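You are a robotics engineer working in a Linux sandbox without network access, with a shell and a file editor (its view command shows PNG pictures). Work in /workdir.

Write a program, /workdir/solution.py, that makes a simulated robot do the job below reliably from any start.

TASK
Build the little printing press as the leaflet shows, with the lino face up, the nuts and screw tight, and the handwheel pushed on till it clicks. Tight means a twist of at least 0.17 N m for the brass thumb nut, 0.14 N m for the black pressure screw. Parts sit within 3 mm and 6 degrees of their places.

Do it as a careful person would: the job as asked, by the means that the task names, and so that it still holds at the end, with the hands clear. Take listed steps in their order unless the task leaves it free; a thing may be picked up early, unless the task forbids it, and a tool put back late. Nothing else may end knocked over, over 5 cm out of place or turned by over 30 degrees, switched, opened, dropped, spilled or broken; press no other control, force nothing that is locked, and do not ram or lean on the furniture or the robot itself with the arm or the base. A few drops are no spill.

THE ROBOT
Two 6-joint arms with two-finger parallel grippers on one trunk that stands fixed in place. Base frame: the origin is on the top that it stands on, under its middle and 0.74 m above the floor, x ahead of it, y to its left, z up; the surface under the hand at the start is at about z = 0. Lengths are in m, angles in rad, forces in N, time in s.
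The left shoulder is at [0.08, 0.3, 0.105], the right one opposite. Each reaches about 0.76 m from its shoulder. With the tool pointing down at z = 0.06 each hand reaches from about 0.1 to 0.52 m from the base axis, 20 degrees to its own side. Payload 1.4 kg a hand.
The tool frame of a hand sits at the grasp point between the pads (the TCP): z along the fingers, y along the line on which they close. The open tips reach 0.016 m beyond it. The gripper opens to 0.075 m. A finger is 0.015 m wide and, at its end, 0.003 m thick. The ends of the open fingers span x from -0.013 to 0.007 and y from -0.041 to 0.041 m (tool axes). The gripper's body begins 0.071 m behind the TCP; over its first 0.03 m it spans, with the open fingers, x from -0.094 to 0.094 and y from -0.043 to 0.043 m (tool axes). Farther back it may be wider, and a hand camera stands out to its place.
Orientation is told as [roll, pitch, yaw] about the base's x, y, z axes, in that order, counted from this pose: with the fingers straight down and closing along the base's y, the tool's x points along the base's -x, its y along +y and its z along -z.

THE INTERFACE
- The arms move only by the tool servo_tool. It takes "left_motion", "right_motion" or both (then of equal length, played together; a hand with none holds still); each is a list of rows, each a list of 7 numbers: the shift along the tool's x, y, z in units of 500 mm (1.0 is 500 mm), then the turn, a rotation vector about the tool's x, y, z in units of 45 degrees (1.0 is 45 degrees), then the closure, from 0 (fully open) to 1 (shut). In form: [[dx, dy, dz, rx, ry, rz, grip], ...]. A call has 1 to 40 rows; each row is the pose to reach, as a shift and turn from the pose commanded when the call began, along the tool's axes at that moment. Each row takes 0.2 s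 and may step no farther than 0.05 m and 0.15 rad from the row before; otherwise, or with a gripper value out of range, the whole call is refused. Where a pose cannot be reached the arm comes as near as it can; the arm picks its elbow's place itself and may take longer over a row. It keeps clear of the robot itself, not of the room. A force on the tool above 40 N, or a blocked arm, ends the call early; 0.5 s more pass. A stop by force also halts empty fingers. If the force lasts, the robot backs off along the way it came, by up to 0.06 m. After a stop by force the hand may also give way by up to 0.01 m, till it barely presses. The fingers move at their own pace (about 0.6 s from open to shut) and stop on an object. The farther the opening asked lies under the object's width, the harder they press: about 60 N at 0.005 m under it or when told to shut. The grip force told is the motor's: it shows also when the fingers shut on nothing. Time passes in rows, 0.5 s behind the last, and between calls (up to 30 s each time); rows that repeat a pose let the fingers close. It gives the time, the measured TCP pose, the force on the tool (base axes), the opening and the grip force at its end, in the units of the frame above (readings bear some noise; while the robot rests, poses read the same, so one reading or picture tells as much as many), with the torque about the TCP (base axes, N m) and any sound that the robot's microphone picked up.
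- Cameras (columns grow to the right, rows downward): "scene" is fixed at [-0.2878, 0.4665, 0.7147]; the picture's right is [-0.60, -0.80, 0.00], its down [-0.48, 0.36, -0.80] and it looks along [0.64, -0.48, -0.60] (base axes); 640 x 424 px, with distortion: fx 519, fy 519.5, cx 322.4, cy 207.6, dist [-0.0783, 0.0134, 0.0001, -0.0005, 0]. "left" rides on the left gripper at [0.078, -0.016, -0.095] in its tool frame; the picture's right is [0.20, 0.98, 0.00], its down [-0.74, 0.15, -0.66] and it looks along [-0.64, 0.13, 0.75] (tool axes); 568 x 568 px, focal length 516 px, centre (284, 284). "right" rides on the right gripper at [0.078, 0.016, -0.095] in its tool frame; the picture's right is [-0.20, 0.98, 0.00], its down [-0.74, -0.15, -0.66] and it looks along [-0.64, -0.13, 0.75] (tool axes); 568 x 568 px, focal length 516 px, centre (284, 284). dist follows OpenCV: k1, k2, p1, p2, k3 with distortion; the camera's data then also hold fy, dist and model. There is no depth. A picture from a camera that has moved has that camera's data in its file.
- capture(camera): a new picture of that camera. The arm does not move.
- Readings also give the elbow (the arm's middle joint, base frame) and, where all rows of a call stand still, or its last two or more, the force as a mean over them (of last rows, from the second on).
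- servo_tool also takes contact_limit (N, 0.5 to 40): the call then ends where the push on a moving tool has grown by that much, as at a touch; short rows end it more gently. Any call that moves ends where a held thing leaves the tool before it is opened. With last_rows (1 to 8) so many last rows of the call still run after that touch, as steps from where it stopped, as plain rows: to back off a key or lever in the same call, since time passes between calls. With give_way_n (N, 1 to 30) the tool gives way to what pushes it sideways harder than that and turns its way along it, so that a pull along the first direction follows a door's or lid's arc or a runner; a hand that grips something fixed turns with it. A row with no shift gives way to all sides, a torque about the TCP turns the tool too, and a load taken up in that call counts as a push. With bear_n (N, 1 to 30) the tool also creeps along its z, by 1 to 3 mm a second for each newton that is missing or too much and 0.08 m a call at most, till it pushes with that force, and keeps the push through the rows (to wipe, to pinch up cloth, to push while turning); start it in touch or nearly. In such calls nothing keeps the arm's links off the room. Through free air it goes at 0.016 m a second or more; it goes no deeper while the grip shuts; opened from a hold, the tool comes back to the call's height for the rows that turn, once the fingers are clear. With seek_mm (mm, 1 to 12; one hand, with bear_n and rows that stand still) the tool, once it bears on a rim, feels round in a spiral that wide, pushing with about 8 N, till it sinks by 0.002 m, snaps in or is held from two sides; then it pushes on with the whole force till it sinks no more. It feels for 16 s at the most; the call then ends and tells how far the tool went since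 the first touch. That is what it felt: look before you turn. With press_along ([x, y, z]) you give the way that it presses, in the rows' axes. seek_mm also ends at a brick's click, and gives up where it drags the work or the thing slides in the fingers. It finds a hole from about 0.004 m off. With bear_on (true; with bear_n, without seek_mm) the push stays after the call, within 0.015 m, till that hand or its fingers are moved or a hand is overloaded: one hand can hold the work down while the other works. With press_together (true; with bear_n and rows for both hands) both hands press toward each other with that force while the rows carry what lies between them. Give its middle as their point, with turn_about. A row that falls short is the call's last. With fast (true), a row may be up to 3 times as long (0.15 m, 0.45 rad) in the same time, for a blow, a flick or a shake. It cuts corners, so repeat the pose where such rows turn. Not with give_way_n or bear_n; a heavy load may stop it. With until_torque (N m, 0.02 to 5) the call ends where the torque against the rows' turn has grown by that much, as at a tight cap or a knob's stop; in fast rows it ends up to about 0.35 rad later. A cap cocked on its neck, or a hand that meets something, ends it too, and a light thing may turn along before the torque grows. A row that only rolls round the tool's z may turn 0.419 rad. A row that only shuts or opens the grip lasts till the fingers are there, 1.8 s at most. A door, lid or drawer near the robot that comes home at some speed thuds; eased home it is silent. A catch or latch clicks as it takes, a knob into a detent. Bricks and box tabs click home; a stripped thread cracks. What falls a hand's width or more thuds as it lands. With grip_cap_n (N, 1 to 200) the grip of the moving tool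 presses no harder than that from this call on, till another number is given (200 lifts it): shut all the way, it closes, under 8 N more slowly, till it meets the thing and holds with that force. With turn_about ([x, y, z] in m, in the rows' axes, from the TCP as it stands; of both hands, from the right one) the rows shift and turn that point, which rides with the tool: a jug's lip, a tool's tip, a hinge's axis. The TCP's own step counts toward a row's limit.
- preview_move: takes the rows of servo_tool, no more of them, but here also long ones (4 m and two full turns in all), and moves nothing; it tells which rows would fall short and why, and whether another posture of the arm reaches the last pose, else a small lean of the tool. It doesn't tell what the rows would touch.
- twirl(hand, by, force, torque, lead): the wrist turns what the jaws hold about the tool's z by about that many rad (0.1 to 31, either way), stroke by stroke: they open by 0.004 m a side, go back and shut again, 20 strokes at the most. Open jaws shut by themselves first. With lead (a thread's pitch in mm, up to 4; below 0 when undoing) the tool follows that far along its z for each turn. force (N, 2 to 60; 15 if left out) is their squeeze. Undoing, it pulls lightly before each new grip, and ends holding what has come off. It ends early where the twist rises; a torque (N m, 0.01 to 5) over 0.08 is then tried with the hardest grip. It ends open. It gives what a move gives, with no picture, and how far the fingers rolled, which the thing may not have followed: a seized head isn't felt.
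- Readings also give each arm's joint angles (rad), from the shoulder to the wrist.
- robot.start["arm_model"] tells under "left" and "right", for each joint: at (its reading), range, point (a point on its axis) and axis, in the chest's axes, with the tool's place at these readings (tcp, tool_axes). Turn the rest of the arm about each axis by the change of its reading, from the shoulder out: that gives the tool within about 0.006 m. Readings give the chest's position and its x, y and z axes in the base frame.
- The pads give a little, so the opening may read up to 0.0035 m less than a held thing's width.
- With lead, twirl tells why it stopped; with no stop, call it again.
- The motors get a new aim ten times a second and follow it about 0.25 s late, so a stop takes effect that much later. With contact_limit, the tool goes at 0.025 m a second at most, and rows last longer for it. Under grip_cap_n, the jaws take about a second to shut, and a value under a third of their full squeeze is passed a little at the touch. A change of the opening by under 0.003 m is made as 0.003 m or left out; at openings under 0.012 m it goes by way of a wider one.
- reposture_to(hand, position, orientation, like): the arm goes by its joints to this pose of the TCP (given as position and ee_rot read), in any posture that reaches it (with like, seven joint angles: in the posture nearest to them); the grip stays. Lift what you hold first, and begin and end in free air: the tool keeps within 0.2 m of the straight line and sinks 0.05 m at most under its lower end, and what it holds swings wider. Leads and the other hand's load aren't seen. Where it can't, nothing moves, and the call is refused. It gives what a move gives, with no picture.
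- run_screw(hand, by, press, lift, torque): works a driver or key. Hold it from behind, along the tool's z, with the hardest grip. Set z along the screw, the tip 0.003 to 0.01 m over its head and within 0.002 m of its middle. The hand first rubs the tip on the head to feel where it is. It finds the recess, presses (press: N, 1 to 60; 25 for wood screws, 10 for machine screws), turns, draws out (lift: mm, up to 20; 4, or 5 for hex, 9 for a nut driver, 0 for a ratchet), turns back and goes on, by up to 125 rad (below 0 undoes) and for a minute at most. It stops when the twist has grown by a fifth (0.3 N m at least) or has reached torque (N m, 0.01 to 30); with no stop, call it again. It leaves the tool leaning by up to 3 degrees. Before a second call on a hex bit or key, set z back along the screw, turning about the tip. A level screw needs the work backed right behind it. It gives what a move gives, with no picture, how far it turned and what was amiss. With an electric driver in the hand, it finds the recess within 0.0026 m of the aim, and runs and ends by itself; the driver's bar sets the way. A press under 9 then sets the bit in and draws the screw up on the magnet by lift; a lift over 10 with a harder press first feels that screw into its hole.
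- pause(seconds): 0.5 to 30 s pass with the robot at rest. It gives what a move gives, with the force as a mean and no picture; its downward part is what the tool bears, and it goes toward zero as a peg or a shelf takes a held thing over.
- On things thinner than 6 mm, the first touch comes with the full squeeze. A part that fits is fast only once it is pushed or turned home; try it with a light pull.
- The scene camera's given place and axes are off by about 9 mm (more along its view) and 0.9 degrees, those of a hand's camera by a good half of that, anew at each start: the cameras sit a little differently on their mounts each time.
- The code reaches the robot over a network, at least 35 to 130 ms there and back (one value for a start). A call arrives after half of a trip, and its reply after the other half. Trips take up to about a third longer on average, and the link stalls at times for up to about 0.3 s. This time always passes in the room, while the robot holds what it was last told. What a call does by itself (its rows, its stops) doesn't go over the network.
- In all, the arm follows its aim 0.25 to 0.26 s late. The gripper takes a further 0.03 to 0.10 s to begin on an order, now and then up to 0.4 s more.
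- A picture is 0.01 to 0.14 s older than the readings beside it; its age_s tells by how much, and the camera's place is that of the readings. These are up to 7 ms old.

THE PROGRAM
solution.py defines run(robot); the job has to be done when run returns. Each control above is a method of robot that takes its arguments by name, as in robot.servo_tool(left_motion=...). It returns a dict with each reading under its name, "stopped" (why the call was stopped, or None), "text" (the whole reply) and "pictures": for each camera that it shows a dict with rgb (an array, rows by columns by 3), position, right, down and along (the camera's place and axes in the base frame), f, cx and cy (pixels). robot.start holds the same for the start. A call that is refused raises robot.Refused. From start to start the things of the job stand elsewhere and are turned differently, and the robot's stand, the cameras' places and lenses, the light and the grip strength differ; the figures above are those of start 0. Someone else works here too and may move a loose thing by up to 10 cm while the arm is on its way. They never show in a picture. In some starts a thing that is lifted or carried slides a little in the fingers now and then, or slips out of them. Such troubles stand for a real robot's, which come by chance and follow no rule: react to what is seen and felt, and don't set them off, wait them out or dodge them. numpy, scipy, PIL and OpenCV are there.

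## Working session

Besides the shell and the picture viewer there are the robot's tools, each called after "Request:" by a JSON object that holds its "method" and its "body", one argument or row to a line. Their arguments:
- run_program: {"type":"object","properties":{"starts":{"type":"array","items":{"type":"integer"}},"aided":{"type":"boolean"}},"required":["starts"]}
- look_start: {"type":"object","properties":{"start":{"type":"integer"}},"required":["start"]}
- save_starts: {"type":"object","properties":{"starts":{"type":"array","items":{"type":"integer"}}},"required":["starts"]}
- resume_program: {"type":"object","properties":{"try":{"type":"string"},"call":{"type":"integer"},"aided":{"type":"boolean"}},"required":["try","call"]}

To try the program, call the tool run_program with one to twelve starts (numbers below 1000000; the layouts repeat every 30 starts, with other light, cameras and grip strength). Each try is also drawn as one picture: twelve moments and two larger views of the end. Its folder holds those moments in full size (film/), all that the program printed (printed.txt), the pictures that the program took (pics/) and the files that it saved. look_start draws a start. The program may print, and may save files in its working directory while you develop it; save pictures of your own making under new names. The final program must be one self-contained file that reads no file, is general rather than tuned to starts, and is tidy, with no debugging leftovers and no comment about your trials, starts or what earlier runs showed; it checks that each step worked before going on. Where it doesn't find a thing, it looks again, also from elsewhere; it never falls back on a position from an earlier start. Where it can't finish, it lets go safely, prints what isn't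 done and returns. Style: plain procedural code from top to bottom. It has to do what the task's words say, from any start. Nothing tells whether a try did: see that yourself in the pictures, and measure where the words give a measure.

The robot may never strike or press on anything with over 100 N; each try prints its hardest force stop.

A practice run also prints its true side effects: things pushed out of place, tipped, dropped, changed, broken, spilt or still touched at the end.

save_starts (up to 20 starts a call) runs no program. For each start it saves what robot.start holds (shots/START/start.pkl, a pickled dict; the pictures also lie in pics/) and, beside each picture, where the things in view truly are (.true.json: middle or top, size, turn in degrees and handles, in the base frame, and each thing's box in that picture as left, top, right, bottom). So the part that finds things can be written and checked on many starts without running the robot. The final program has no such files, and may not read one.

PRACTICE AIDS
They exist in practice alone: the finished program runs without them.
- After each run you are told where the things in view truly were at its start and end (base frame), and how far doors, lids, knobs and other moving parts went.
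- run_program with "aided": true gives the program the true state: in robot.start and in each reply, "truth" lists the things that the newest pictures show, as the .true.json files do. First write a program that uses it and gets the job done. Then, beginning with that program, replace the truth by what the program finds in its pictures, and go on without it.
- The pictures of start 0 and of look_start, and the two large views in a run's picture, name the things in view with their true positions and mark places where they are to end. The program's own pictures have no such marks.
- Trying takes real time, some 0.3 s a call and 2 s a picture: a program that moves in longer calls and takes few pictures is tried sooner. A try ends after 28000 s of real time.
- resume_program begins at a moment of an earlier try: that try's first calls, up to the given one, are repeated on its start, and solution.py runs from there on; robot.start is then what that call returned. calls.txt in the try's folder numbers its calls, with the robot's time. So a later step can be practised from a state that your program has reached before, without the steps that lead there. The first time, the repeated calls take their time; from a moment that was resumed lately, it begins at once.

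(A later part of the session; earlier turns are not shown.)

```bash
cd /workdir; cat src/d_arms.py src/e_motion.py
```

```text
# ---------------------------------------------------------------- the arms' kinematics
# Joints: base, shoulder, elbow, wrist pitch, wrist yaw, roll. All of this works on stacks of poses, too.

JOINTS = [0, 1, 3, 4, 5, 6]
SHOULDER, UPPER_ARM, FOREARM, WRIST = 0.02 * X, 0.264 * Z, 0.245 * X + 0.06 * Z, -0.074 * Z
TOOL_DOWN = np.diag([-1.0, 1, -1, 1])
FLANGE = moved((-0.044, 0, -0.1663)) @ TOOL_DOWN
ARM_BALLS = [(0, (0, 0, -75), 55), (0, (12, 0, -10), 52), (1, (0, 0, 60), 42), (1, (0, 0, 110), 36), (1, (0, 0, 160), 36),
             (1, (0, 0, 210), 42), (2, (0, 0, 5), 55), (2, (40, 0, 55), 48), (2, (95, 0, 60), 35), (2, (145, 0, 60), 33),
             (2, (195, 0, 60), 35), (3, (0, 0, -5), 48), (3, (68, 0, -74), 44)]
HAND_BALLS = [((-44, 0, -160), 47), ((-48, 0, -115), 42), ((-70, 26, -70), 40), ((-70, -26, -70), 40), ((-14, 26, -66), 42),
              ((-14, -26, -66), 42), ((-10, 36, -18), 24), ((-10, -36, -18), 24), ((-8, 0, -14), 30), ((0, 38, 8), 10),
              ((0, -38, 8), 10), ((35, 0, -110), 18), ((87, 0, -105), 22)]
RADII = np.array([ball[-1] for ball in ARM_BALLS + HAND_BALLS]) * MM
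FOOT = np.array([[9, 83, 37, 27], [9, -83, 37, 27]]) * MM
POLE = np.array([[40, 0, 15, 48], [35, 0, 55, 38]] + [[40 - 0.33 * z, 0, z, 26] for z in range(90, 600, 35)]) * MM


def spin(axis, angles):
    """A stack of turns about coordinate axis 0, 1 or 2."""
    poses = np.zeros(np.shape(angles) + (4, 4)) + np.eye(4)
    i, j = (axis + 1) % 3, (axis + 2) % 3
    poses[..., i, i] = poses[..., j, j] = np.cos(angles)
    poses[..., j, i] = np.sin(angles)
    poses[..., i, j] = -poses[..., j, i]
    return poses


def links(arm, joints):
    """The poses of turret, upper arm, forearm, wrist and tool."""
    q = np.moveaxis(joints, -1, 0)
    turret = moved(arm.base) @ spin(2, q[0])
    upper = turret @ moved(SHOULDER) @ spin(1, q[1])
    fore = upper @ moved(UPPER_ARM) @ spin(1, q[2] - PI / 2)
    wrist = fore @ moved(FOREARM) @ spin(1, q[3] - PI / 2)
    return turret, upper, fore, wrist, wrist @ moved(WRIST) @ spin(0, PI / 2 - q[4]) @ spin(2, -q[5]) @ FLANGE


def solve(arm, tools):
    """The joints that give these tool poses; not a number where the arm is too short."""
    hand = tools @ invert(FLANGE)
    out = hand[..., :3, 3] - arm.base
    base = np.arctan2(out[..., 1], out[..., 0])
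    hand = spin(2, -base) @ hand
    pitch = np.arctan2(hand[..., 0, 2], hand[..., 2, 2])
    far = length(out[..., :2]) - SHOULDER[0] - WRIST[2] * np.sin(pitch)
    high = out[..., 2] - WRIST[2] * np.cos(pitch)
    upper, fore = UPPER_ARM[2], length(FOREARM)
    cosine = (far ** 2 + high ** 2 - upper ** 2 - fore ** 2) / (2 * upper * fore)
    bend = np.arccos(np.where(np.abs(cosine) < 1, cosine, np.nan))
    shoulder = np.arctan2(far, high) - np.arctan2(fore * np.sin(bend), upper + fore * np.cos(bend))
    elbow = bend + np.arctan2(FOREARM[2], FOREARM[0])
    return np.stack([base, shoulder, elbow, pitch + PI - shoulder - elbow, PI / 2 + np.arcsin(hand[..., 1, 2].clip(-1, 1)),
                     np.arctan2(-hand[..., 1, 0], hand[..., 1, 1])], axis=-1)


def joint_errors(errors, joints):
    """How far the joints truly stand from their readings: an offset each, and sag under the arm's weight."""
    q = np.moveaxis(joints, -1, 0)
    hand = 0.15 * np.sin(q[1] + q[2] + q[3])
    fore = hand + 0.25 * np.sin(q[1] + q[2] - 0.24)
    levers = np.stack([0 * hand, fore + 0.26 * np.sin(q[1]), fore, hand, 0.1 * np.cos(q[4]), 0 * hand], axis=-1)
    return errors[:6] + errors[6:12] * levers


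def camera_at(arm, joints, errors=None):
    """Where the hand's camera truly is at these joint readings."""
    errors = arm.errors if errors is None else errors
    return arm.offset @ links(arm, joints + joint_errors(errors, joints))[-1] @ arm.lens @ untwist(errors[12:])


def tool_at(arm, joints):
    """Where the fingers truly are at these joint readings."""
    return camera_at(arm, joints) @ invert(arm.eye)


def joints_for(arm, tools):
    """The joint readings that truly bring the fingers to these poses."""
    true = solve(arm, invert(arm.offset) @ tools @ arm.eye @ invert(arm.lens @ untwist(arm.errors[12:])))
    return true - joint_errors(arm.errors, true - joint_errors(arm.errors, true))


def balls(arm, joints):
    """The middles of the balls that stand for the arm and its hand."""
    poses = links(arm, joints + joint_errors(arm.errors, joints))
    hand = [(4, np.add(at, -0.2 * arm.side * max(at[0], 0) * Y), radius) for at, radius in HAND_BALLS]
    return np.stack([poses[link][..., :3, :3] @ np.multiply(at, MM) + poses[link][..., :3, 3]
                     for link, at, _ in ARM_BALLS + hand], axis=-2)


def ball_gap(middles, radii, others, other_radii):
    return (length(middles[..., None, :] - others[..., None, :, :]) - radii[:, None] - other_radii).min((-1, -2))


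def body_gap(arm, middles):
    """The clearance of an arm's balls from its own foot and lower links, from the pole and from the table."""
    outer = len(ARM_BALLS) - 1
    own = ball_gap(middles[..., outer:, :], RADII[outer:], middles[..., :6, :], RADII[:6])
    foot = ball_gap(middles[..., outer:, :], RADII[outer:], arm.base * (X + Y) + FOOT[:, :3], FOOT[:, 3])
    pole = ball_gap(middles[..., 4:, :], RADII[4:], POLE[:, :3], POLE[:, 3]) + 0.005
    table = (middles[..., 6:outer + 2, 2] - RADII[6:outer + 2]).min(-1)
    return np.min([own, foot, pole, table], axis=0)


def strain(arm, joints, spare=0.03):
    """A cost for postures: it grows near the joints' ends and the body, and is infinite beyond them."""
    room = np.minimum(joints - arm.limits[:, 0], arm.limits[:, 1] - joints)
    fine = (room > spare).all(-1)
    cost = np.full(joints.shape[:-1], np.inf)
    clearance = body_gap(arm, balls(arm, joints[fine]))
    cost[fine] = np.where(clearance > 0, 4 * np.exp(-clearance.clip(0) / 0.008) + np.exp(-room[fine] / 0.1).sum(-1)
                          + 0.3 * (joints[fine][:, 4] - PI / 2) ** 2, np.inf)
    return cost


def read_pose(reading, name):
    roll, pitch, yaw = reading[name + "_ee_rot"]
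    return rigid(yaw * Z, reading[name + "_position"]) @ rigid(pitch * Y) @ rigid(roll * X) @ TOOL_DOWN


def camera_pose(shot):
    return from_axes(shot["right"], shot["down"], shot["along"], shot["position"])


def make_arm(start, name):
    model = start["arm_model"][name]
    limits = np.array(model["range"])[JOINTS]
    limits[0] = np.sort(limits[0] * model["axis"][0][2])
    limits[2, 0], limits[4] = 0.5, (0.4, PI - 0.4)
    side = 1 if name == "left" else -1
    arm = Record(name=name, side=side, limits=limits, errors=np.zeros(18), sightings=[], droop=np.zeros(6), closure=0,
                 held=None, white=None, offset=np.eye(4),
                 base=np.add(start["chest position"], [*model["point"][0][:2], model["point"][1][2]]),
                 lens=invert(read_pose(start, name)) @ camera_pose(start["pictures"][name]))
    arm.eye = arm.lens
    return arm


# ---------------------------------------------------------------- commanding the arms
# A joint trails its command by its friction (the play) and by its load (the droop).

world = Record(clicked=False)
PLAY = np.array([5, 8, 10, 9, 7, 7]) * 0.001
STIFFNESS = np.array([80, 80, 80, 10, 10, 4])
FULL_OPENING = 0.075


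def other(arm):
    return world.arms[arm is world.arms[0]]


def take(reading):
    for arm in world.arms:
        arm.joints = solve(arm, read_pose(reading, arm.name))
        arm.opening = reading[arm.name + "_gripper_width"]
        if arm.held:
            arm.held.pose = tool_at(arm, arm.joints) @ invert(arm.held.grasp)
    world.reading = reading
    world.clicked |= any(word in reading["text"].partition("heard:")[2] for word in ("click", "snap"))


def check_hold(arm):
    part = arm.held
    if part and arm.opening < part.width * MM * 0.75 - 2 * MM:
        arm.held = None
        forget(part)
        set_fingers(arm, FULL_OPENING / 3)
        raise Trouble("the %s slipped out of the fingers" % part.kind.name)


def send(arm, aims, **options):
    """Plays commanded postures as rows, and tells whether all of them were followed."""
    for first in range(0, len(aims), 24):
        batch = np.array(aims[first:first + 24])
        steps = [twist(pose) for pose in invert(links(arm, arm.aim)[-1]) @ links(arm, batch)[-1]]
        rows = [[*(step[:3] / 0.5).tolist(), *(step[3:] / (PI / 4)).tolist(), float(arm.closure)] for step in steps]
        try:
            take(world.robot.servo_tool(**{arm.name + "_motion": rows}, **options))
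        except world.robot.Refused as refusal:
            raise Trouble("a move was refused: %s" % refusal)
        short = world.reading["stopped"] or any(words in world.reading["text"] for words in ("out of reach", "would meet"))
        arm.aim, arm.droop = (arm.joints, np.zeros(6)) if short else (batch[-1], arm.droop)
        check_hold(arm)
        if short:
            return False
    return True


def spaced(arm, start, end, shift, turn):
    """Postures from after start to end, so that the tool steps no farther than shift and turn."""
    tools = links(arm, np.linspace(start, end, 11))[-1]
    steps = np.array([twist(invert(a) @ b) for a, b in zip(tools, tools[1:])])
    count = int(10 * max(length(steps[:, :3]).max() / shift, length(steps[:, 3:]).max() / turn)) + 1
    return list(np.linspace(start, end, count + 1)[1:])


def line_to(arm, tool, shift=0.01, turn=0.06):
    """Postures along the straight line from the fingers to a pose."""
    here = tool_at(arm, arm.joints)
    step = twist(invert(here) @ tool)
    count = int(max(length(step[:3]) / shift, length(step[3:]) / turn)) + 1
    return postures_for(arm, [here @ untwist(step * (k + 1) / count) for k in range(count)])


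def postures_for(arm, tools):
    postures = joints_for(arm, np.array(tools))
    if not np.isfinite(postures).all():
        raise Trouble("the %s arm is too short" % arm.name)
    return postures.clip(arm.limits[:, 0] + 0.025, arm.limits[:, 1] - 0.025)


def follow(arm, postures, **options):
    """Goes through postures, with each joint's command ahead by its play."""
    aims = postures + arm.droop + PLAY * np.tanh(np.diff(np.vstack([arm.joints, postures]), axis=0) / 0.002)
    return send(arm, spaced(arm, arm.aim, aims[0], 0.045, 0.14) + list(aims[1:]), **options)


def lead_for(arm, point, force):
    """How far the joints' commands have to lead for the hand to push on one of its points with a force."""
    places = apply_all(tool_at(arm, arm.joints + 1e-4 * np.eye(7)[:, :6]), point[None])[:, 0]
    return (places[:6] - places[6]) / 1e-4 @ force / STIFFNESS


def learn_droop(arm, posture, gain):
    arm.droop = np.clip(arm.droop + gain * (posture - arm.joints), -0.03, 0.03)


def glide(arm, tool, free=True, lead=0):
    """Goes straight to a pose with a fading tremble that frees the joints from their friction, and then takes up a lead.

    Free air tells the droop. Gives the shift from that pose to where the fingers end."""
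    postures = line_to(arm, tool, 0.01 if free else 0.003)
    ways = PLAY * np.array(list(itertools.product((1, -1), repeat=6)))
    tips = links(arm, postures[-1] + np.vstack([ways, np.zeros(6)]))[-1][:, :3, 3]
    sizes = np.concatenate([np.full(len(postures), 2.6), np.geomspace(3.2, 0.9, 14), [0]])
    tremble = (sizes * (-1) ** np.arange(len(sizes)))[:, None] * ways[length(tips[:-1] - tips[-1]).argmin()]
    aims = np.vstack([postures, postures[-1] + lead * ramp(np.arange(15), 1, 9)[:, None]]) + arm.droop + tremble
    if send(arm, spaced(arm, arm.aim, aims[0], 0.045, 0.14) + list(aims[1:])) and free:
        learn_droop(arm, postures[-1], 0.9 if len(postures) > 1 else 0.5)
    return tool_at(arm, arm.joints)[:3, 3] - tool[:3, 3]


def advance(arm, tool):
    """Goes straight on to a pose in short strides, till something is in the way. Gives how far short it ends."""
    way = unit(tool[:3, 3] - tool_at(arm, arm.joints)[:3, 3])
    postures = line_to(arm, tool, 0.006)
    for stride in np.array_split(postures, (len(postures) + 3) // 4):
        follow(arm, stride)
        if (tool_at(arm, stride[-1]) - tool_at(arm, arm.joints))[:3, 3] @ way > 5 * MM:
            break
    return (tool - tool_at(arm, arm.joints))[:3, 3] @ way


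def relax(arm):
    """Stops pushing, and stays."""
    send(arm, spaced(arm, arm.aim, arm.joints + arm.droop, 0.02, 0.1))


def set_fingers(arm, opening, squeeze=200):
    arm.closure = np.clip(1 - opening / FULL_OPENING, 0, 1)
    send(arm, [arm.aim] * (3 if squeeze == 200 else 5), grip_cap_n=squeeze)


# ---------------------------------------------------------------- finding a free way

def without(things, others):
    return [thing for thing in things if not any(thing is other for other in others)]


def obstacles(apart):
    return without(world.fixtures + world.parts, [apart])


def hand_of(arm):
    return hand_shape(arm.side, 5 * round(arm.opening / 0.005))


def clearance(arm, joints, far=0.05):
    """For a stack of postures: how far arm, hand and load keep from everything else, and their lowest points."""
    middles = balls(arm, joints)
    tools = tool_at(arm, joints)
    others = np.vstack([balls(other(arm), other(arm).joints), POLE[:, :3], middles[0, :1]])
    sizes = np.concatenate([RADII, POLE[:, 3], RADII[:1]])
    room = np.minimum(body_gap(arm, middles) + 0.012, ball_gap(middles, RADII, others[:len(RADII)], RADII) - 0.008)
    points = apply_all(tools, hand_of(arm).cloud)
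    if arm.held:
        load = apply_all(tools @ invert(arm.held.grasp), arm.held.shape.cloud)
        room = np.minimum(room, ball_gap(load, np.zeros(load.shape[1]), others, sizes))
        points = np.hstack([points, load])
    lowest = points[..., 2].min(1)
    radii = np.concatenate([RADII[6:len(ARM_BALLS)], np.zeros(points.shape[1])])
    points = np.hstack([middles[:, 6:len(ARM_BALLS)], points])
    for thing in obstacles(arm.held):
        local = apply(invert(thing.pose), points)
        outside = np.maximum(thing.shape.low - local, local - thing.shape.high).max(-1) - radii
        near = outside < far
        if near.any():
            outside[near] = depth(thing.shape, local[near]) - np.broadcast_to(radii, near.shape)[near]
            room = np.minimum(room, outside.min(1))
    return np.minimum(room, far), lowest


def route(arm, goal):
    """Postures that lead to the goal, clear of everything and high over the table; none if there is no way."""
    ends = np.array([arm.joints, goal])
    room, low = clearance(arm, ends)
    places = tool_at(arm, ends)

    def free(joints):
        away = length(tool_at(arm, joints)[:, None, :3, 3] - places[:, :3, 3])
        clear, lowest = clearance(arm, joints)
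        return ((clear > np.minimum(world.margin, (room - 0.002 + 0.15 * away).min(1)))
                & (lowest > np.minimum(0.07 + world.margin, (low - 0.002 + 0.4 * away).min(1))))

    nodes = [ends - lift * np.eye(6)[1] for lift in (0.1, 0.2, 0.35, 0.5, 0.7)]
    for step in (0.03, 0.06, 0.1):
        nodes += [joints_for(arm, places @ moved(-step * Z)), joints_for(arm, moved(step * Z) @ places)]
    shares = world.chance.uniform(size=(150, 1))
    nodes.append(ends[0] + shares * (ends[1] - ends[0]) + world.chance.normal((0, -0.4, 0, 0, 0, 0), 0.35, (150, 6)))
    nodes = np.vstack(nodes)
    nodes = nodes[np.isfinite(nodes).all(1)].clip(arm.limits[:, 0] + 0.04, arm.limits[:, 1] - 0.04)
    nodes = np.vstack([ends, nodes[free(nodes)]])
    costs = length((nodes[:, None] - nodes) * [1, 1, 1, 0.7, 0.7, 0.4]) + 0.1
    checked = set()
    for _ in range(400):
        before = dijkstra(costs, indices=1, return_predecessors=True)[1]
        if before[0] < 0:
            break
        path = [0]
        while path[-1] != 1:
            path.append(before[path[-1]])
        for leg in zip(path, path[1:]):
            if leg not in checked and not free(np.array(spaced(arm, *nodes[list(leg)], 0.012, 0.06))).all():
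                costs[leg] = costs[leg[::-1]] = np.inf
                break
            checked.add(leg)
        else:
            return nodes[path[1:]]
    return []


def travel(arm, goal):
    """Goes to a posture. Where the hand is hemmed in or is stopped, it rises and tries another way."""
    for attempt in range(3):
        if attempt:
            withdraw(arm, 0.05)
        postures, arm.offset = [arm.joints], np.eye(4)
        for posture in route(arm, goal):
            postures += spaced(arm, postures[-1], posture, 0.035, 0.11)
        if len(postures) > 1 and follow(arm, np.array(postures[1:])):
            return learn_droop(arm, goal, 0.5)
    raise Trouble("the %s arm finds no free way" % arm.name)


def park(arm):
    """Draws an arm with an empty hand back to its own side."""
    rest = solve(arm, moved((0.24, 0.41 * arm.side, 0.2)) @ rigid(0.55 * arm.side * Z) @ rigid(-0.3 * Y) @ TOOL_DOWN)
    if np.abs(arm.joints - rest).max() > 0.1 and not arm.held:
        travel(arm, rest)
```

```bash
cd /workdir; cat src/f_looking.py src/g_finding.py
```

```text
# ---------------------------------------------------------------- looking with the hand cameras

ORIGIN = Record(pose=HERE)
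BOARD_TOP = 0.006
ERROR_SPREAD = np.array([0.04] * 6 + [0.06] * 6 + [0.003, 0.003, 0.006] + [0.008] * 3)


def make_thing(shape, pose, kind=None):
    return Record(shape=shape, pose=pose, kind=kind, swell=-MM, state="loose" if kind and kind.grips else "fixed")


def middle_of(thing):
    return apply(thing.pose, thing.shape.centre)


def scenery():
    return world.fixtures[:2] + world.parts


def anchor(thing, spread, pose=None):
    """A belief that a thing's middle is about where it is now, or at this pose. spread is in the base's axes."""
    pose = thing.pose if pose is None else pose
    place = moved(apply(pose, thing.shape.centre))
    return tie(ORIGIN, place, thing, invert(pose) @ place, spread)


def add_screens(view, arm, joints):
    """Tells a view where the robot is in its way."""
    partner = other(arm)
    view.screens = [(fingers_shape(round(arm.opening / MM)), invert(arm.eye), 0.7 * MM),
                    (hand_of(partner), invert(view.pose) @ tool_at(partner, partner.joints), 2 * MM)]
    middles = np.vstack([balls(each, at)[:len(ARM_BALLS)] for each, at in ((arm, joints), (partner, partner.joints))])
    view.balls = np.vstack([np.c_[middles, np.tile(RADII[:len(ARM_BALLS)], 2)], POLE])
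    return view


def foreseen(arm, joints):
    """The view, without its picture, that an arm would have in a posture."""
    view = Record(pose=camera_at(arm, joints), f=arm.sample.f, size=arm.sample.size, centre=arm.sample.centre)
    return add_screens(view, arm, joints)


def snap(arm):
    """Takes a picture. Its white is the colour of the grey board."""
    shot = world.robot.capture(camera=arm.name)["pictures"][arm.name]
    view = add_screens(make_view(shot, camera_at(arm, arm.joints)), arm, arm.joints)
    view.arm, view.joints = arm, arm.joints
    if world.fixtures:
        board = world.fixtures[1]
        points = box(np.arange(-160, 125, 10), np.arange(-370, 375, 10), [1.5]) * MM
        points = points[in_sight(view, board, points, screens_of(view, scenery()))]
        if len(points) > 25:
            arm.white = np.median(look_up(view.rgb, project(view, apply(invert(view.pose) @ board.pose, points))), axis=(0, 1))
    view.white = view.white if arm.white is None else arm.white
    return view


def viewpoints(arm, targets, near, far, count=8000):
    """Random postures whose camera has a target above the fingers. Gives joints, camera poses and costs."""
    ways = unit(world.chance.normal(size=(count, 3)))
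    ways[:, 2] = -np.abs(ways[:, 2])
    right = unit(np.cross(ways, world.chance.normal(size=(count, 3))))
    cameras = np.tile(HERE, (count, 1, 1))
    cameras[:, :3] = np.stack([right, np.cross(ways, right), ways, targets - ways * world.chance.uniform(near, far, (count, 1))], 2)
    cameras = cameras[(cameras[:, 2, 3] > 0.04) & (ways[:, 2] < -0.1)] @ rigid(-0.24 * X)
    joints = joints_for(arm, cameras @ invert(arm.eye))
    costs = strain(arm, joints, 0.06) + 0.15 * length(joints - arm.joints)
    return tuple(values[np.isfinite(costs)] for values in (joints, cameras, costs))


def go_to_best(arm, joints, costs, judge):
    """Goes to the cheapest posture that has room, with what judge adds to its cost."""
    ranked = []
    for k in np.argsort(costs)[:400]:
        room, lowest = clearance(arm, joints[k:k + 1])
        if room[0] > 1.2 * world.margin and lowest[0] > 0.03 + world.margin:
            ranked.append((costs[k] + judge(joints[k]), k))
            if len(ranked) == 30:
                break
    for cost, k in sorted(ranked)[:4]:
        if np.isfinite(cost):
            try:
                return travel(arm, joints[k])
            except Trouble as trouble:
                print(trouble)
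    raise Trouble("the %s arm finds no place to look from" % arm.name)


def share_in_sight(view, thing):
    whole = outline(thing.shape, apply(invert(thing.pose), view.pose[:3, 3]))[::3, :3]
    return in_sight(view, thing, whole, screens_of(view, scenery())).mean()


def look_at(arm, thing, near, far, dislike):
    """A picture of a thing. dislike rates postures by their joints and the ways from the thing to the camera."""
    joints, cameras, costs = viewpoints(arm, middle_of(thing), near, far)
    ways = cameras[:, :3, 3] - middle_of(thing)
    costs += dislike(joints, unit(ways)) + 5 * length(ways)
    go_to_best(arm, joints, costs, lambda posture: 5 * (1 - share_in_sight(foreseen(arm, posture), thing)))
    return snap(arm)


def shaken(shape, poses, count, spread):
    """Each pose, and count more that stray from it by about spread."""
    strays = world.chance.normal(size=(count, 6)) * spread * np.repeat([MM, PI / 180], 3)
    return np.array([moved(stray[:3]) @ turned_about(apply(pose, shape.centre), stray[3:]) @ pose
                     for pose in poses for stray in np.vstack([np.zeros(6), strays])])


def best_fit(view, thing, poses, spread, reach=22):
    """Leaves a thing at the pose near these that fits a picture best. Gives its score and its share in sight."""
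    fits = []
    starts = slide(view, thing.shape, shaken(thing.shape, poses, 12, np.minimum(spread, 5) * 0.7), reach, 1)
    for thing.pose in [pose for _, pose in starts[:3]] + [poses[0]]:
        belief = anchor(thing, spread)
        widest = np.clip(thing.shape.radius / length(middle_of(thing) - view.pose[:3, 3]) * 15, 2.5, 6)
        for _ in range(4):
            before = thing.pose
            adjust([thing], [(view, thing)], [belief], scenery(), np.geomspace(widest, 1, 8))
            if length(apply(thing.pose, thing.shape.corners) - apply(before, thing.shape.corners)).max() < 2 * MM:
                break
        score, share = fit_score(view, thing, scenery())
        fits.append((score + 0.3 * tint_score(view, thing, scenery()), score, share, thing.pose))
        if fits[-1][0] > 1.17:
            break
    _, score, share, thing.pose = max(fits, key=lambda fit: fit[0])
    return score, share


# ---------------------------------------------------------------- calibration

def find_fingers(arm, views):
    """Finds where the camera sits on the hand, from the outline of the open fingers."""
    shape = Record(**vars(fingers_shape(round(FULL_OPENING / MM))))
    keep = (shape.edges[:, 2] > -0.038) & (np.abs(shape.edges[:, 5]) + (shape.edges[:, 2] > 0.0155) > 0.3)
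    shape.edges, shape.sharp = shape.edges[keep], shape.sharp[keep]
    fingers = make_thing(shape, invert(arm.lens))
    belief = tie(ORIGIN, fingers.pose @ arm.lens, fingers, arm.lens, (4, 4, 6, 0.35, 0.35, 0.35))
    views = [Record(**{**vars(view), "pose": HERE, "screens": [], "balls": POLE[:0]}) for view in views]
    points, _, normals = edge_pixels(views[0], fingers.pose, seen_edges(views[0], fingers, []))
    shifts = box(np.arange(-12, 12.1, 0.75), np.arange(-12, 12.1, 0.75), np.arange(-15, 15.1, 1.5)) * MM
    pixels, scores = project(views[0], points + shifts[:, None]), 0
    for view in views[:3]:
        slopes = np.dstack(np.gradient(cv2.GaussianBlur(view.image.mean(2), (0, 0), 1.7))[::-1])
        scores += np.abs(np.sum(look_up(slopes, pixels) * normals, axis=2)).clip(0, 3).mean(1)
    fingers.pose = moved(shifts[scores.argmax()]) @ fingers.pose
    adjust([fingers], [(view, fingers) for view in views], [belief], [], (4, 3, 2, 2, 1.5, 1, 1, 1))
    arm.eye = invert(fingers.pose)


def fit_arms():
    """Fits both arms' errors to all sightings of the frame, and the frame's place, too, till parts are placed by it."""
    def misses(values):
        frame = world.frame.pose @ untwist(values[36:])
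        rows = [values[:36] / np.tile(ERROR_SPREAD, 2), frame[2, :2] / 0.002, [(frame[2, 3] - BOARD_TOP) / 0.002]]
        rows.append(values[36:] * 1e5 * bool(world.parts))
        for arm, errors in zip(world.arms, (values[:18], values[18:36])):
            if arm.sightings:
                joints, frames, weights = map(np.array, zip(*arm.sightings))
                off = frames @ invert(frame) @ camera_at(arm, joints, errors)
                off = np.c_[off[:, :3, 3], (off[:, (2, 0, 1), (1, 2, 0)] - off[:, (1, 2, 0), (2, 0, 1)]) / 2]
                rows.append(np.einsum("nij,nj->ni", weights, off).ravel())
        return np.concatenate(rows)

    start = np.concatenate([arm.errors for arm in world.arms] + [np.zeros(6)])
    values = least_squares(misses, start, loss="soft_l1", f_scale=2, x_scale=0.01, max_nfev=15).x
    world.arms[0].errors, world.arms[1].errors = values[:18], values[18:36]
    for thing in world.fixtures:
        thing.pose = thing.pose @ untwist(values[36:])


def note_sighting(view):
    """Uses a view that stands rightly to the frame to calibrate the arm."""
    loose = tie(ORIGIN, view.pose, view, HERE, (20, 20, 20, 5, 5, 5))
    pose, covariance = view.pose, adjust([view], [(view, world.frame)], [loose], scenery(), (1,))
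    covariance, view.pose = 9 * covariance + np.diag([MM] * 3 + [0.004] * 3) ** 2, pose
    view.arm.sightings.append((view.joints, invert(view.pose) @ world.frame.pose, invert(np.linalg.cholesky(covariance))))
    fit_arms()


def sight_frame(view):
    """Finds the frame near its known place in a picture, and calibrates with it."""
    frame, known = world.frame, world.frame.pose
    poses = shaken(frame.shape, [known], 40, np.repeat([10, 4], 3) / np.sqrt(1 + len(view.arm.sightings)))
    score, share = best_fit(view, frame, [pose for _, pose in slide(view, frame.shape, poses, 80)[:4]], (30, 30, 30, 6, 6, 6))
    found, frame.pose = frame.pose, known
    if score > 0.73 and share > 0.4:
        view.pose = known @ invert(found) @ view.pose
        note_sighting(view)
    return score, share


def find_frame():
    """Looks over the table between the arms till the frame shows."""
    kind = make_kind("frame", frame_shape(), "green", [Z], [])
    for attempt in range(10):
        arm = world.arms[attempt % 2]
        park(other(arm))
        target = np.array([0.35, 0, 0.05]) + world.chance.normal(0, (0.03, 0.1, 0)) * (attempt > 1)
        joints, cameras, costs = viewpoints(arm, target, 0.36, 0.44)
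        costs += 10 * length(cameras[:, :3, 3] - (0.2, 0.2 * arm.side, 0.36))
        go_to_best(arm, joints, costs, lambda posture: 0)
        view = snap(arm)
        found = search(view, kind, BOARD_TOP, lambda place: length(place - target) < 0.35)
        world.frame = make_thing(kind.shape, HERE, kind)
        if found and best_fit(view, world.frame, [pose for _, pose in found[:8]], (30, 30, 30, 8, 8, 8))[0] > 0.73:
            pose = world.frame.pose if world.frame.pose[0, 0] > 0 else world.frame.pose @ rigid(PI * Z)
            world.fixtures = [world.frame, make_thing(board_shape(), pose), make_thing(surroundings_shape(), pose)]
            world.frame.pose = pose
            return note_sighting(view)
    raise Trouble("the press frame was not found")


def calibrate(arm):
    """Looks at the frame from postures that differ as much as they can."""
    park(other(arm))
    views = [arm.sample]

    def sameness(joints, ways):
        earlier = np.array([sighting[0] for sighting in arm.sightings] + [arm.joints])
        return 2 * np.exp(-length(joints[:, None] - earlier).min(1)) + 10 * np.maximum(0.4 - ways[:, 2], 0)

    while len(arm.sightings) < 7:
        if len(views) > 16:
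            raise Trouble("the %s camera does not make out the frame" % arm.name)
        views.append(look_at(arm, world.frame, 0.33 if len(arm.sightings) < 3 else 0.25, 0.4, sameness))
        sight_frame(views[-1])
    find_fingers(arm, views)

# ---------------------------------------------------------------- finding the parts

CELLS = box(np.arange(0, 600, 20), np.arange(-620, 621, 20), [20]) * MM


def promise(places):
    """How likely a part lies at these places: most of all on the board, and between it and the robot."""
    board, surroundings = world.fixtures[1:]
    local = apply(invert(board.pose), places)
    beyond = np.maximum(np.abs(local[:, :2] - (-0.07, 0)) - (0.24, 0.41), 0)
    taken = (depth(surroundings.shape, local) < 0) | (np.abs(local[:, :2]) < (0.08, 0.05)).all(1)
    for base in [POLE[0]] + [arm.base for arm in world.arms]:
        taken |= length(places[:, :2] - base[:2]) < 0.06
    return np.exp(-length(beyond) / 0.02) * ~taken


def cells_in_sight(view):
    """The table's cells that a view shows well, with the room round them."""
    near = (length(CELLS - view.pose[:3, 3]) < 0.45) & (unit(view.pose[:3, 3] - CELLS)[:, 2] > 0.5)
    near[near] = in_sight(view, ORIGIN, CELLS[near], screens_of(view, [world.frame]))
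    return cv2.erode(near.reshape(30, -1).astype(np.uint8), np.ones((3, 3))).ravel() > 0


def survey_view():
    """A picture of as much as possible of the table that still needs a look."""
    choices = []
    for arm in world.arms:
        targets = CELLS[world.chance.choice(len(CELLS), 4000, p=world.unseen / world.unseen.sum())]
        joints, cameras, costs = viewpoints(arm, targets, 0.27, 0.36, len(targets))
        pixels = project(arm.sample, apply_all(invert(cameras), CELLS))
        ways = cameras[:, None, :3, 3] - CELLS
        shown = (np.abs(pixels - (284, 130)) < (240, 100)).all(2) & (length(ways) < 0.43) & (unit(ways)[..., 2] > 0.55)
        choices.append((arm, joints, costs, shown @ world.unseen * (1 + 0.5 * (arm is world.looker))))
    arm, joints, costs, worth = max(choices, key=lambda choice: choice[3].max(initial=0))
    world.looker, weights = arm, world.unseen * 15 / worth.max()
    park(other(arm))
    ranks = (costs - worth * 15 / worth.max()).argsort().argsort()
    go_to_best(arm, joints, ranks * 0.002, lambda posture: -weights @ cells_in_sight(foreseen(arm, posture)))
    view = snap(arm)
    world.unseen *= np.where(cells_in_sight(view), 0.1, 1)
    world.unseen *= 1 - 0.3 * np.exp(-(length(np.cross(unit(CELLS - view.pose[:3, 3]), view.pose[:3, 2])) / 0.4) ** 2)
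    return view


def map_ground():
    """Notes the highest and the lowest level that a loose part can rest on, all over the table."""
    world.ground = widened(height_map(world.fixtures[:2] + [part for part in world.parts if part.state == "fitted"]), 5)
    world.floor = -widened(-height_map(world.fixtures[1:2]), 5)


def credit(view, part, score, share):
    """How much a sighting of a loose part is worth: nothing where it cannot be one."""
    points = apply(part.pose, part.shape.hull_points)
    tint = tint_score(view, part, scenery())
    frame, _, surroundings = world.fixtures
    if score < 0.68 or share < 0.55 or tint < 0.35 or points[:, 2].min() < -0.012 or gap(frame.shape, frame.pose, part.shape, part.pose) < -0.003:
        return 0
    if depth(surroundings.shape, apply(invert(surroundings.pose), middle_of(part)[None]))[0] < -0.003:
        return 0
    floating = max(0, headroom(world.ground, points) - 0.005, -headroom(world.floor, points) - 0.003)
    misses = sum(kind is part.kind and length(place - middle_of(part)) < 0.015 for kind, place in world.mistakes)
    return max(0, score + 0.3 * tint + 0.15 * share + 0.06 * np.log2(part.shape.radius / 0.02) - 20 * floating - 0.05 * misses)


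def note_part(part):
    """Lists a newly seen part, unless something better is known in its place or enough of its kind are."""
    rivals = [rival for rival in world.parts if rival.state != "held" and (
        length(middle_of(rival) - middle_of(part)) < 0.015 or gap(rival.shape, rival.pose, part.shape, part.pose) < -0.004)]
    if sum(known.kind is part.kind for known in without(world.parts, rivals)) == sum(step.name == part.kind.name for step in STEPS):
        rivals += loose_parts(part.kind)[-1:] or [world.frame]
    if all(rival.state == "loose" and rival.credit < part.credit for rival in rivals):
        world.parts = without(world.parts, rivals) + [part]


def spot_parts(view, wanted=None, leniency=0):
    """Searches a picture for parts, more leniently for those of a wanted kind."""
    eye = view.pose[:3, 3]
    for kind in world.kinds.values():
        found = search(view, kind, BOARD_TOP + 0.003, lambda place: length(place - eye) < 0.5 and abs(place[1]) < 0.65)
        found, tried = [(apply(pose, kind.shape.centre), pose) for score, pose in found if score > 0.58], []
        for place, _ in found:
            if len(tried) < 4 and all(length(place - earlier) > 0.03 for earlier in tried):
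                tried.append(place)
                part = make_thing(kind.shape, HERE, kind)
                known, world.parts = world.parts, [rival for rival in world.parts if rival.state != "loose"]
                fit = best_fit(view, part, [pose for near, pose in found if length(near - place) < 0.02][:3], (20, 20, 5, 8, 8, 20))
                part.credit, world.parts = credit(view, part, *fit), known
                if part.credit > 1.1 - leniency * (kind is wanted):
                    note_part(part)


def loose_parts(kind):
    return sorted((part for part in world.parts if part.kind is kind and part.state == "loose"), key=lambda part: -part.credit)


def survey():
    """Looks over the table till it is covered and every part is known, so that none is in the way unseen."""
    for _ in range(22):
        if world.unseen.sum() < 0.1 * promise(CELLS).sum():
            if len(world.parts) == len(STEPS):
                return
            world.unseen = world.unseen + 0.01 * promise(CELLS)
        spot_parts(survey_view())


def forget(part):
    """Takes a part off the list, and asks for a new look round the place where it was."""
    world.parts, part.state = without(world.parts, [part]), "lost"
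    near = np.exp(-(length(CELLS[:, :2] - middle_of(part)[:2]) / 0.12) ** 4)
    world.unseen = np.maximum(world.unseen, 3 * near * (promise(CELLS) > 0))


def doubt(part):
    """Forgets a part, and trusts later sightings in its place less."""
    world.mistakes.append((part.kind, middle_of(part)))
    forget(part)


def examine(view, part):
    """Fits a loose part anew on a close picture, whichever way up it lies. Tells whether it is there."""
    kind, guess = part.kind, part.pose
    height = apply(guess, kind.shape.corners)[:, 2].min()
    rests = [moved((*middle_of(part)[:2], height)) @ rest_poses(kind, [up]) for up in kind.ups]
    fits = []
    for groups in ([guess[None]] + rests, [shaken(kind.shape, poses, 12, np.array([0, 0, 0, 15, 15, 4])) for poses in rests]):
        for poses in groups:
            starts = [pose for _, pose in slide(view, kind.shape, poses, 60)[:3]] if len(poses) > 1 or kind.round else [guess]
            worth = credit(view, part, *best_fit(view, part, starts, (20, 20, 5, 10, 10, 20)))
            fits.append((worth + 0.1 * np.log(1 + len(seen_edges(view, part, []))) * (worth > 0), worth, part.pose))
        _, part.credit, pose = max(fits, key=lambda fit: fit[0])
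        if part.credit > 1.3:
            break
    part.pose = pose if part.credit else guess
    return part.credit > 0


def face_wheel(view, wheel):
    """Turns the handwheel's pose round unless its brass cap is on the right face. Tells whether a face shows."""
    way = unit(apply(invert(wheel.pose), view.pose[:3, 3]) - wheel.shape.centre)
    hub = lathe([(1.5, 0), (3, 0)], Y, -14 * Y * (way[1] < 0), sides=8) * MM
    if abs(way[1]) < 0.35 or not in_sight(view, wheel, hub, screens_of(view, scenery())).all():
        return False
    red, green, _ = np.median(look_up(view.rgb, project(view, apply(invert(view.pose) @ wheel.pose, hub)))[:, 0], axis=0) / view.white
    if (green > 0.45 * red) != (way[1] < 0):
        wheel.pose = wheel.pose @ turned_about(wheel.shape.centre, PI * Z)
    return True


def inspect(part):
    """Takes close looks at a loose part from different sides, till one is clear or two agree."""
    place, tried, poses = middle_of(part), [np.zeros(3)], []
    wheel = part.kind.name == "handwheel"
    arms = sorted(world.arms, key=lambda arm: abs(length(place - arm.base) - 0.3))

    def dislike(joints, ways):
        return 8 * (ways[:, 2] - 0.8) ** 2 + 2 * (ways @ np.array(tried).T).max(1) + 5 * wheel * (np.abs(ways @ part.pose[:3, 1]) < 0.5)

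    for arm in (arms[0], arms[0], arms[1], arms[0]):
        park(other(arm))
        try:
            view = look_at(arm, part, 0.16 + part.shape.radius, 0.22 + part.shape.radius, dislike)
        except Trouble as trouble:
            print(trouble)
            continue
        tried.append(unit(view.pose[:3, 3] - place))
        if examine(view, part) and (not wheel or face_wheel(view, part)):
            if part.credit > 1.23 or any(stray(part, pose) < 6 * MM for pose in poses):
                return True
            poses.append(part.pose)
        if len(tried) > 2 and not poses:
            break
    return False


def find(kind):
    """A loose part of this kind, seen from close by. The longer it takes, the wider and the more lenient the search."""
    for attempt in range(20):
        candidates = loose_parts(kind)
        if not candidates:
            world.unseen = world.unseen + 0.01 * promise(CELLS) ** (4 / (4 + attempt))
            spot_parts(survey_view(), kind, 0.006 * attempt)
        elif inspect(candidates[0]):
            return candidates[0]
        else:
            doubt(candidates[0])
    world.mistakes = []
    raise Trouble("no %s was found" % kind.name)
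```

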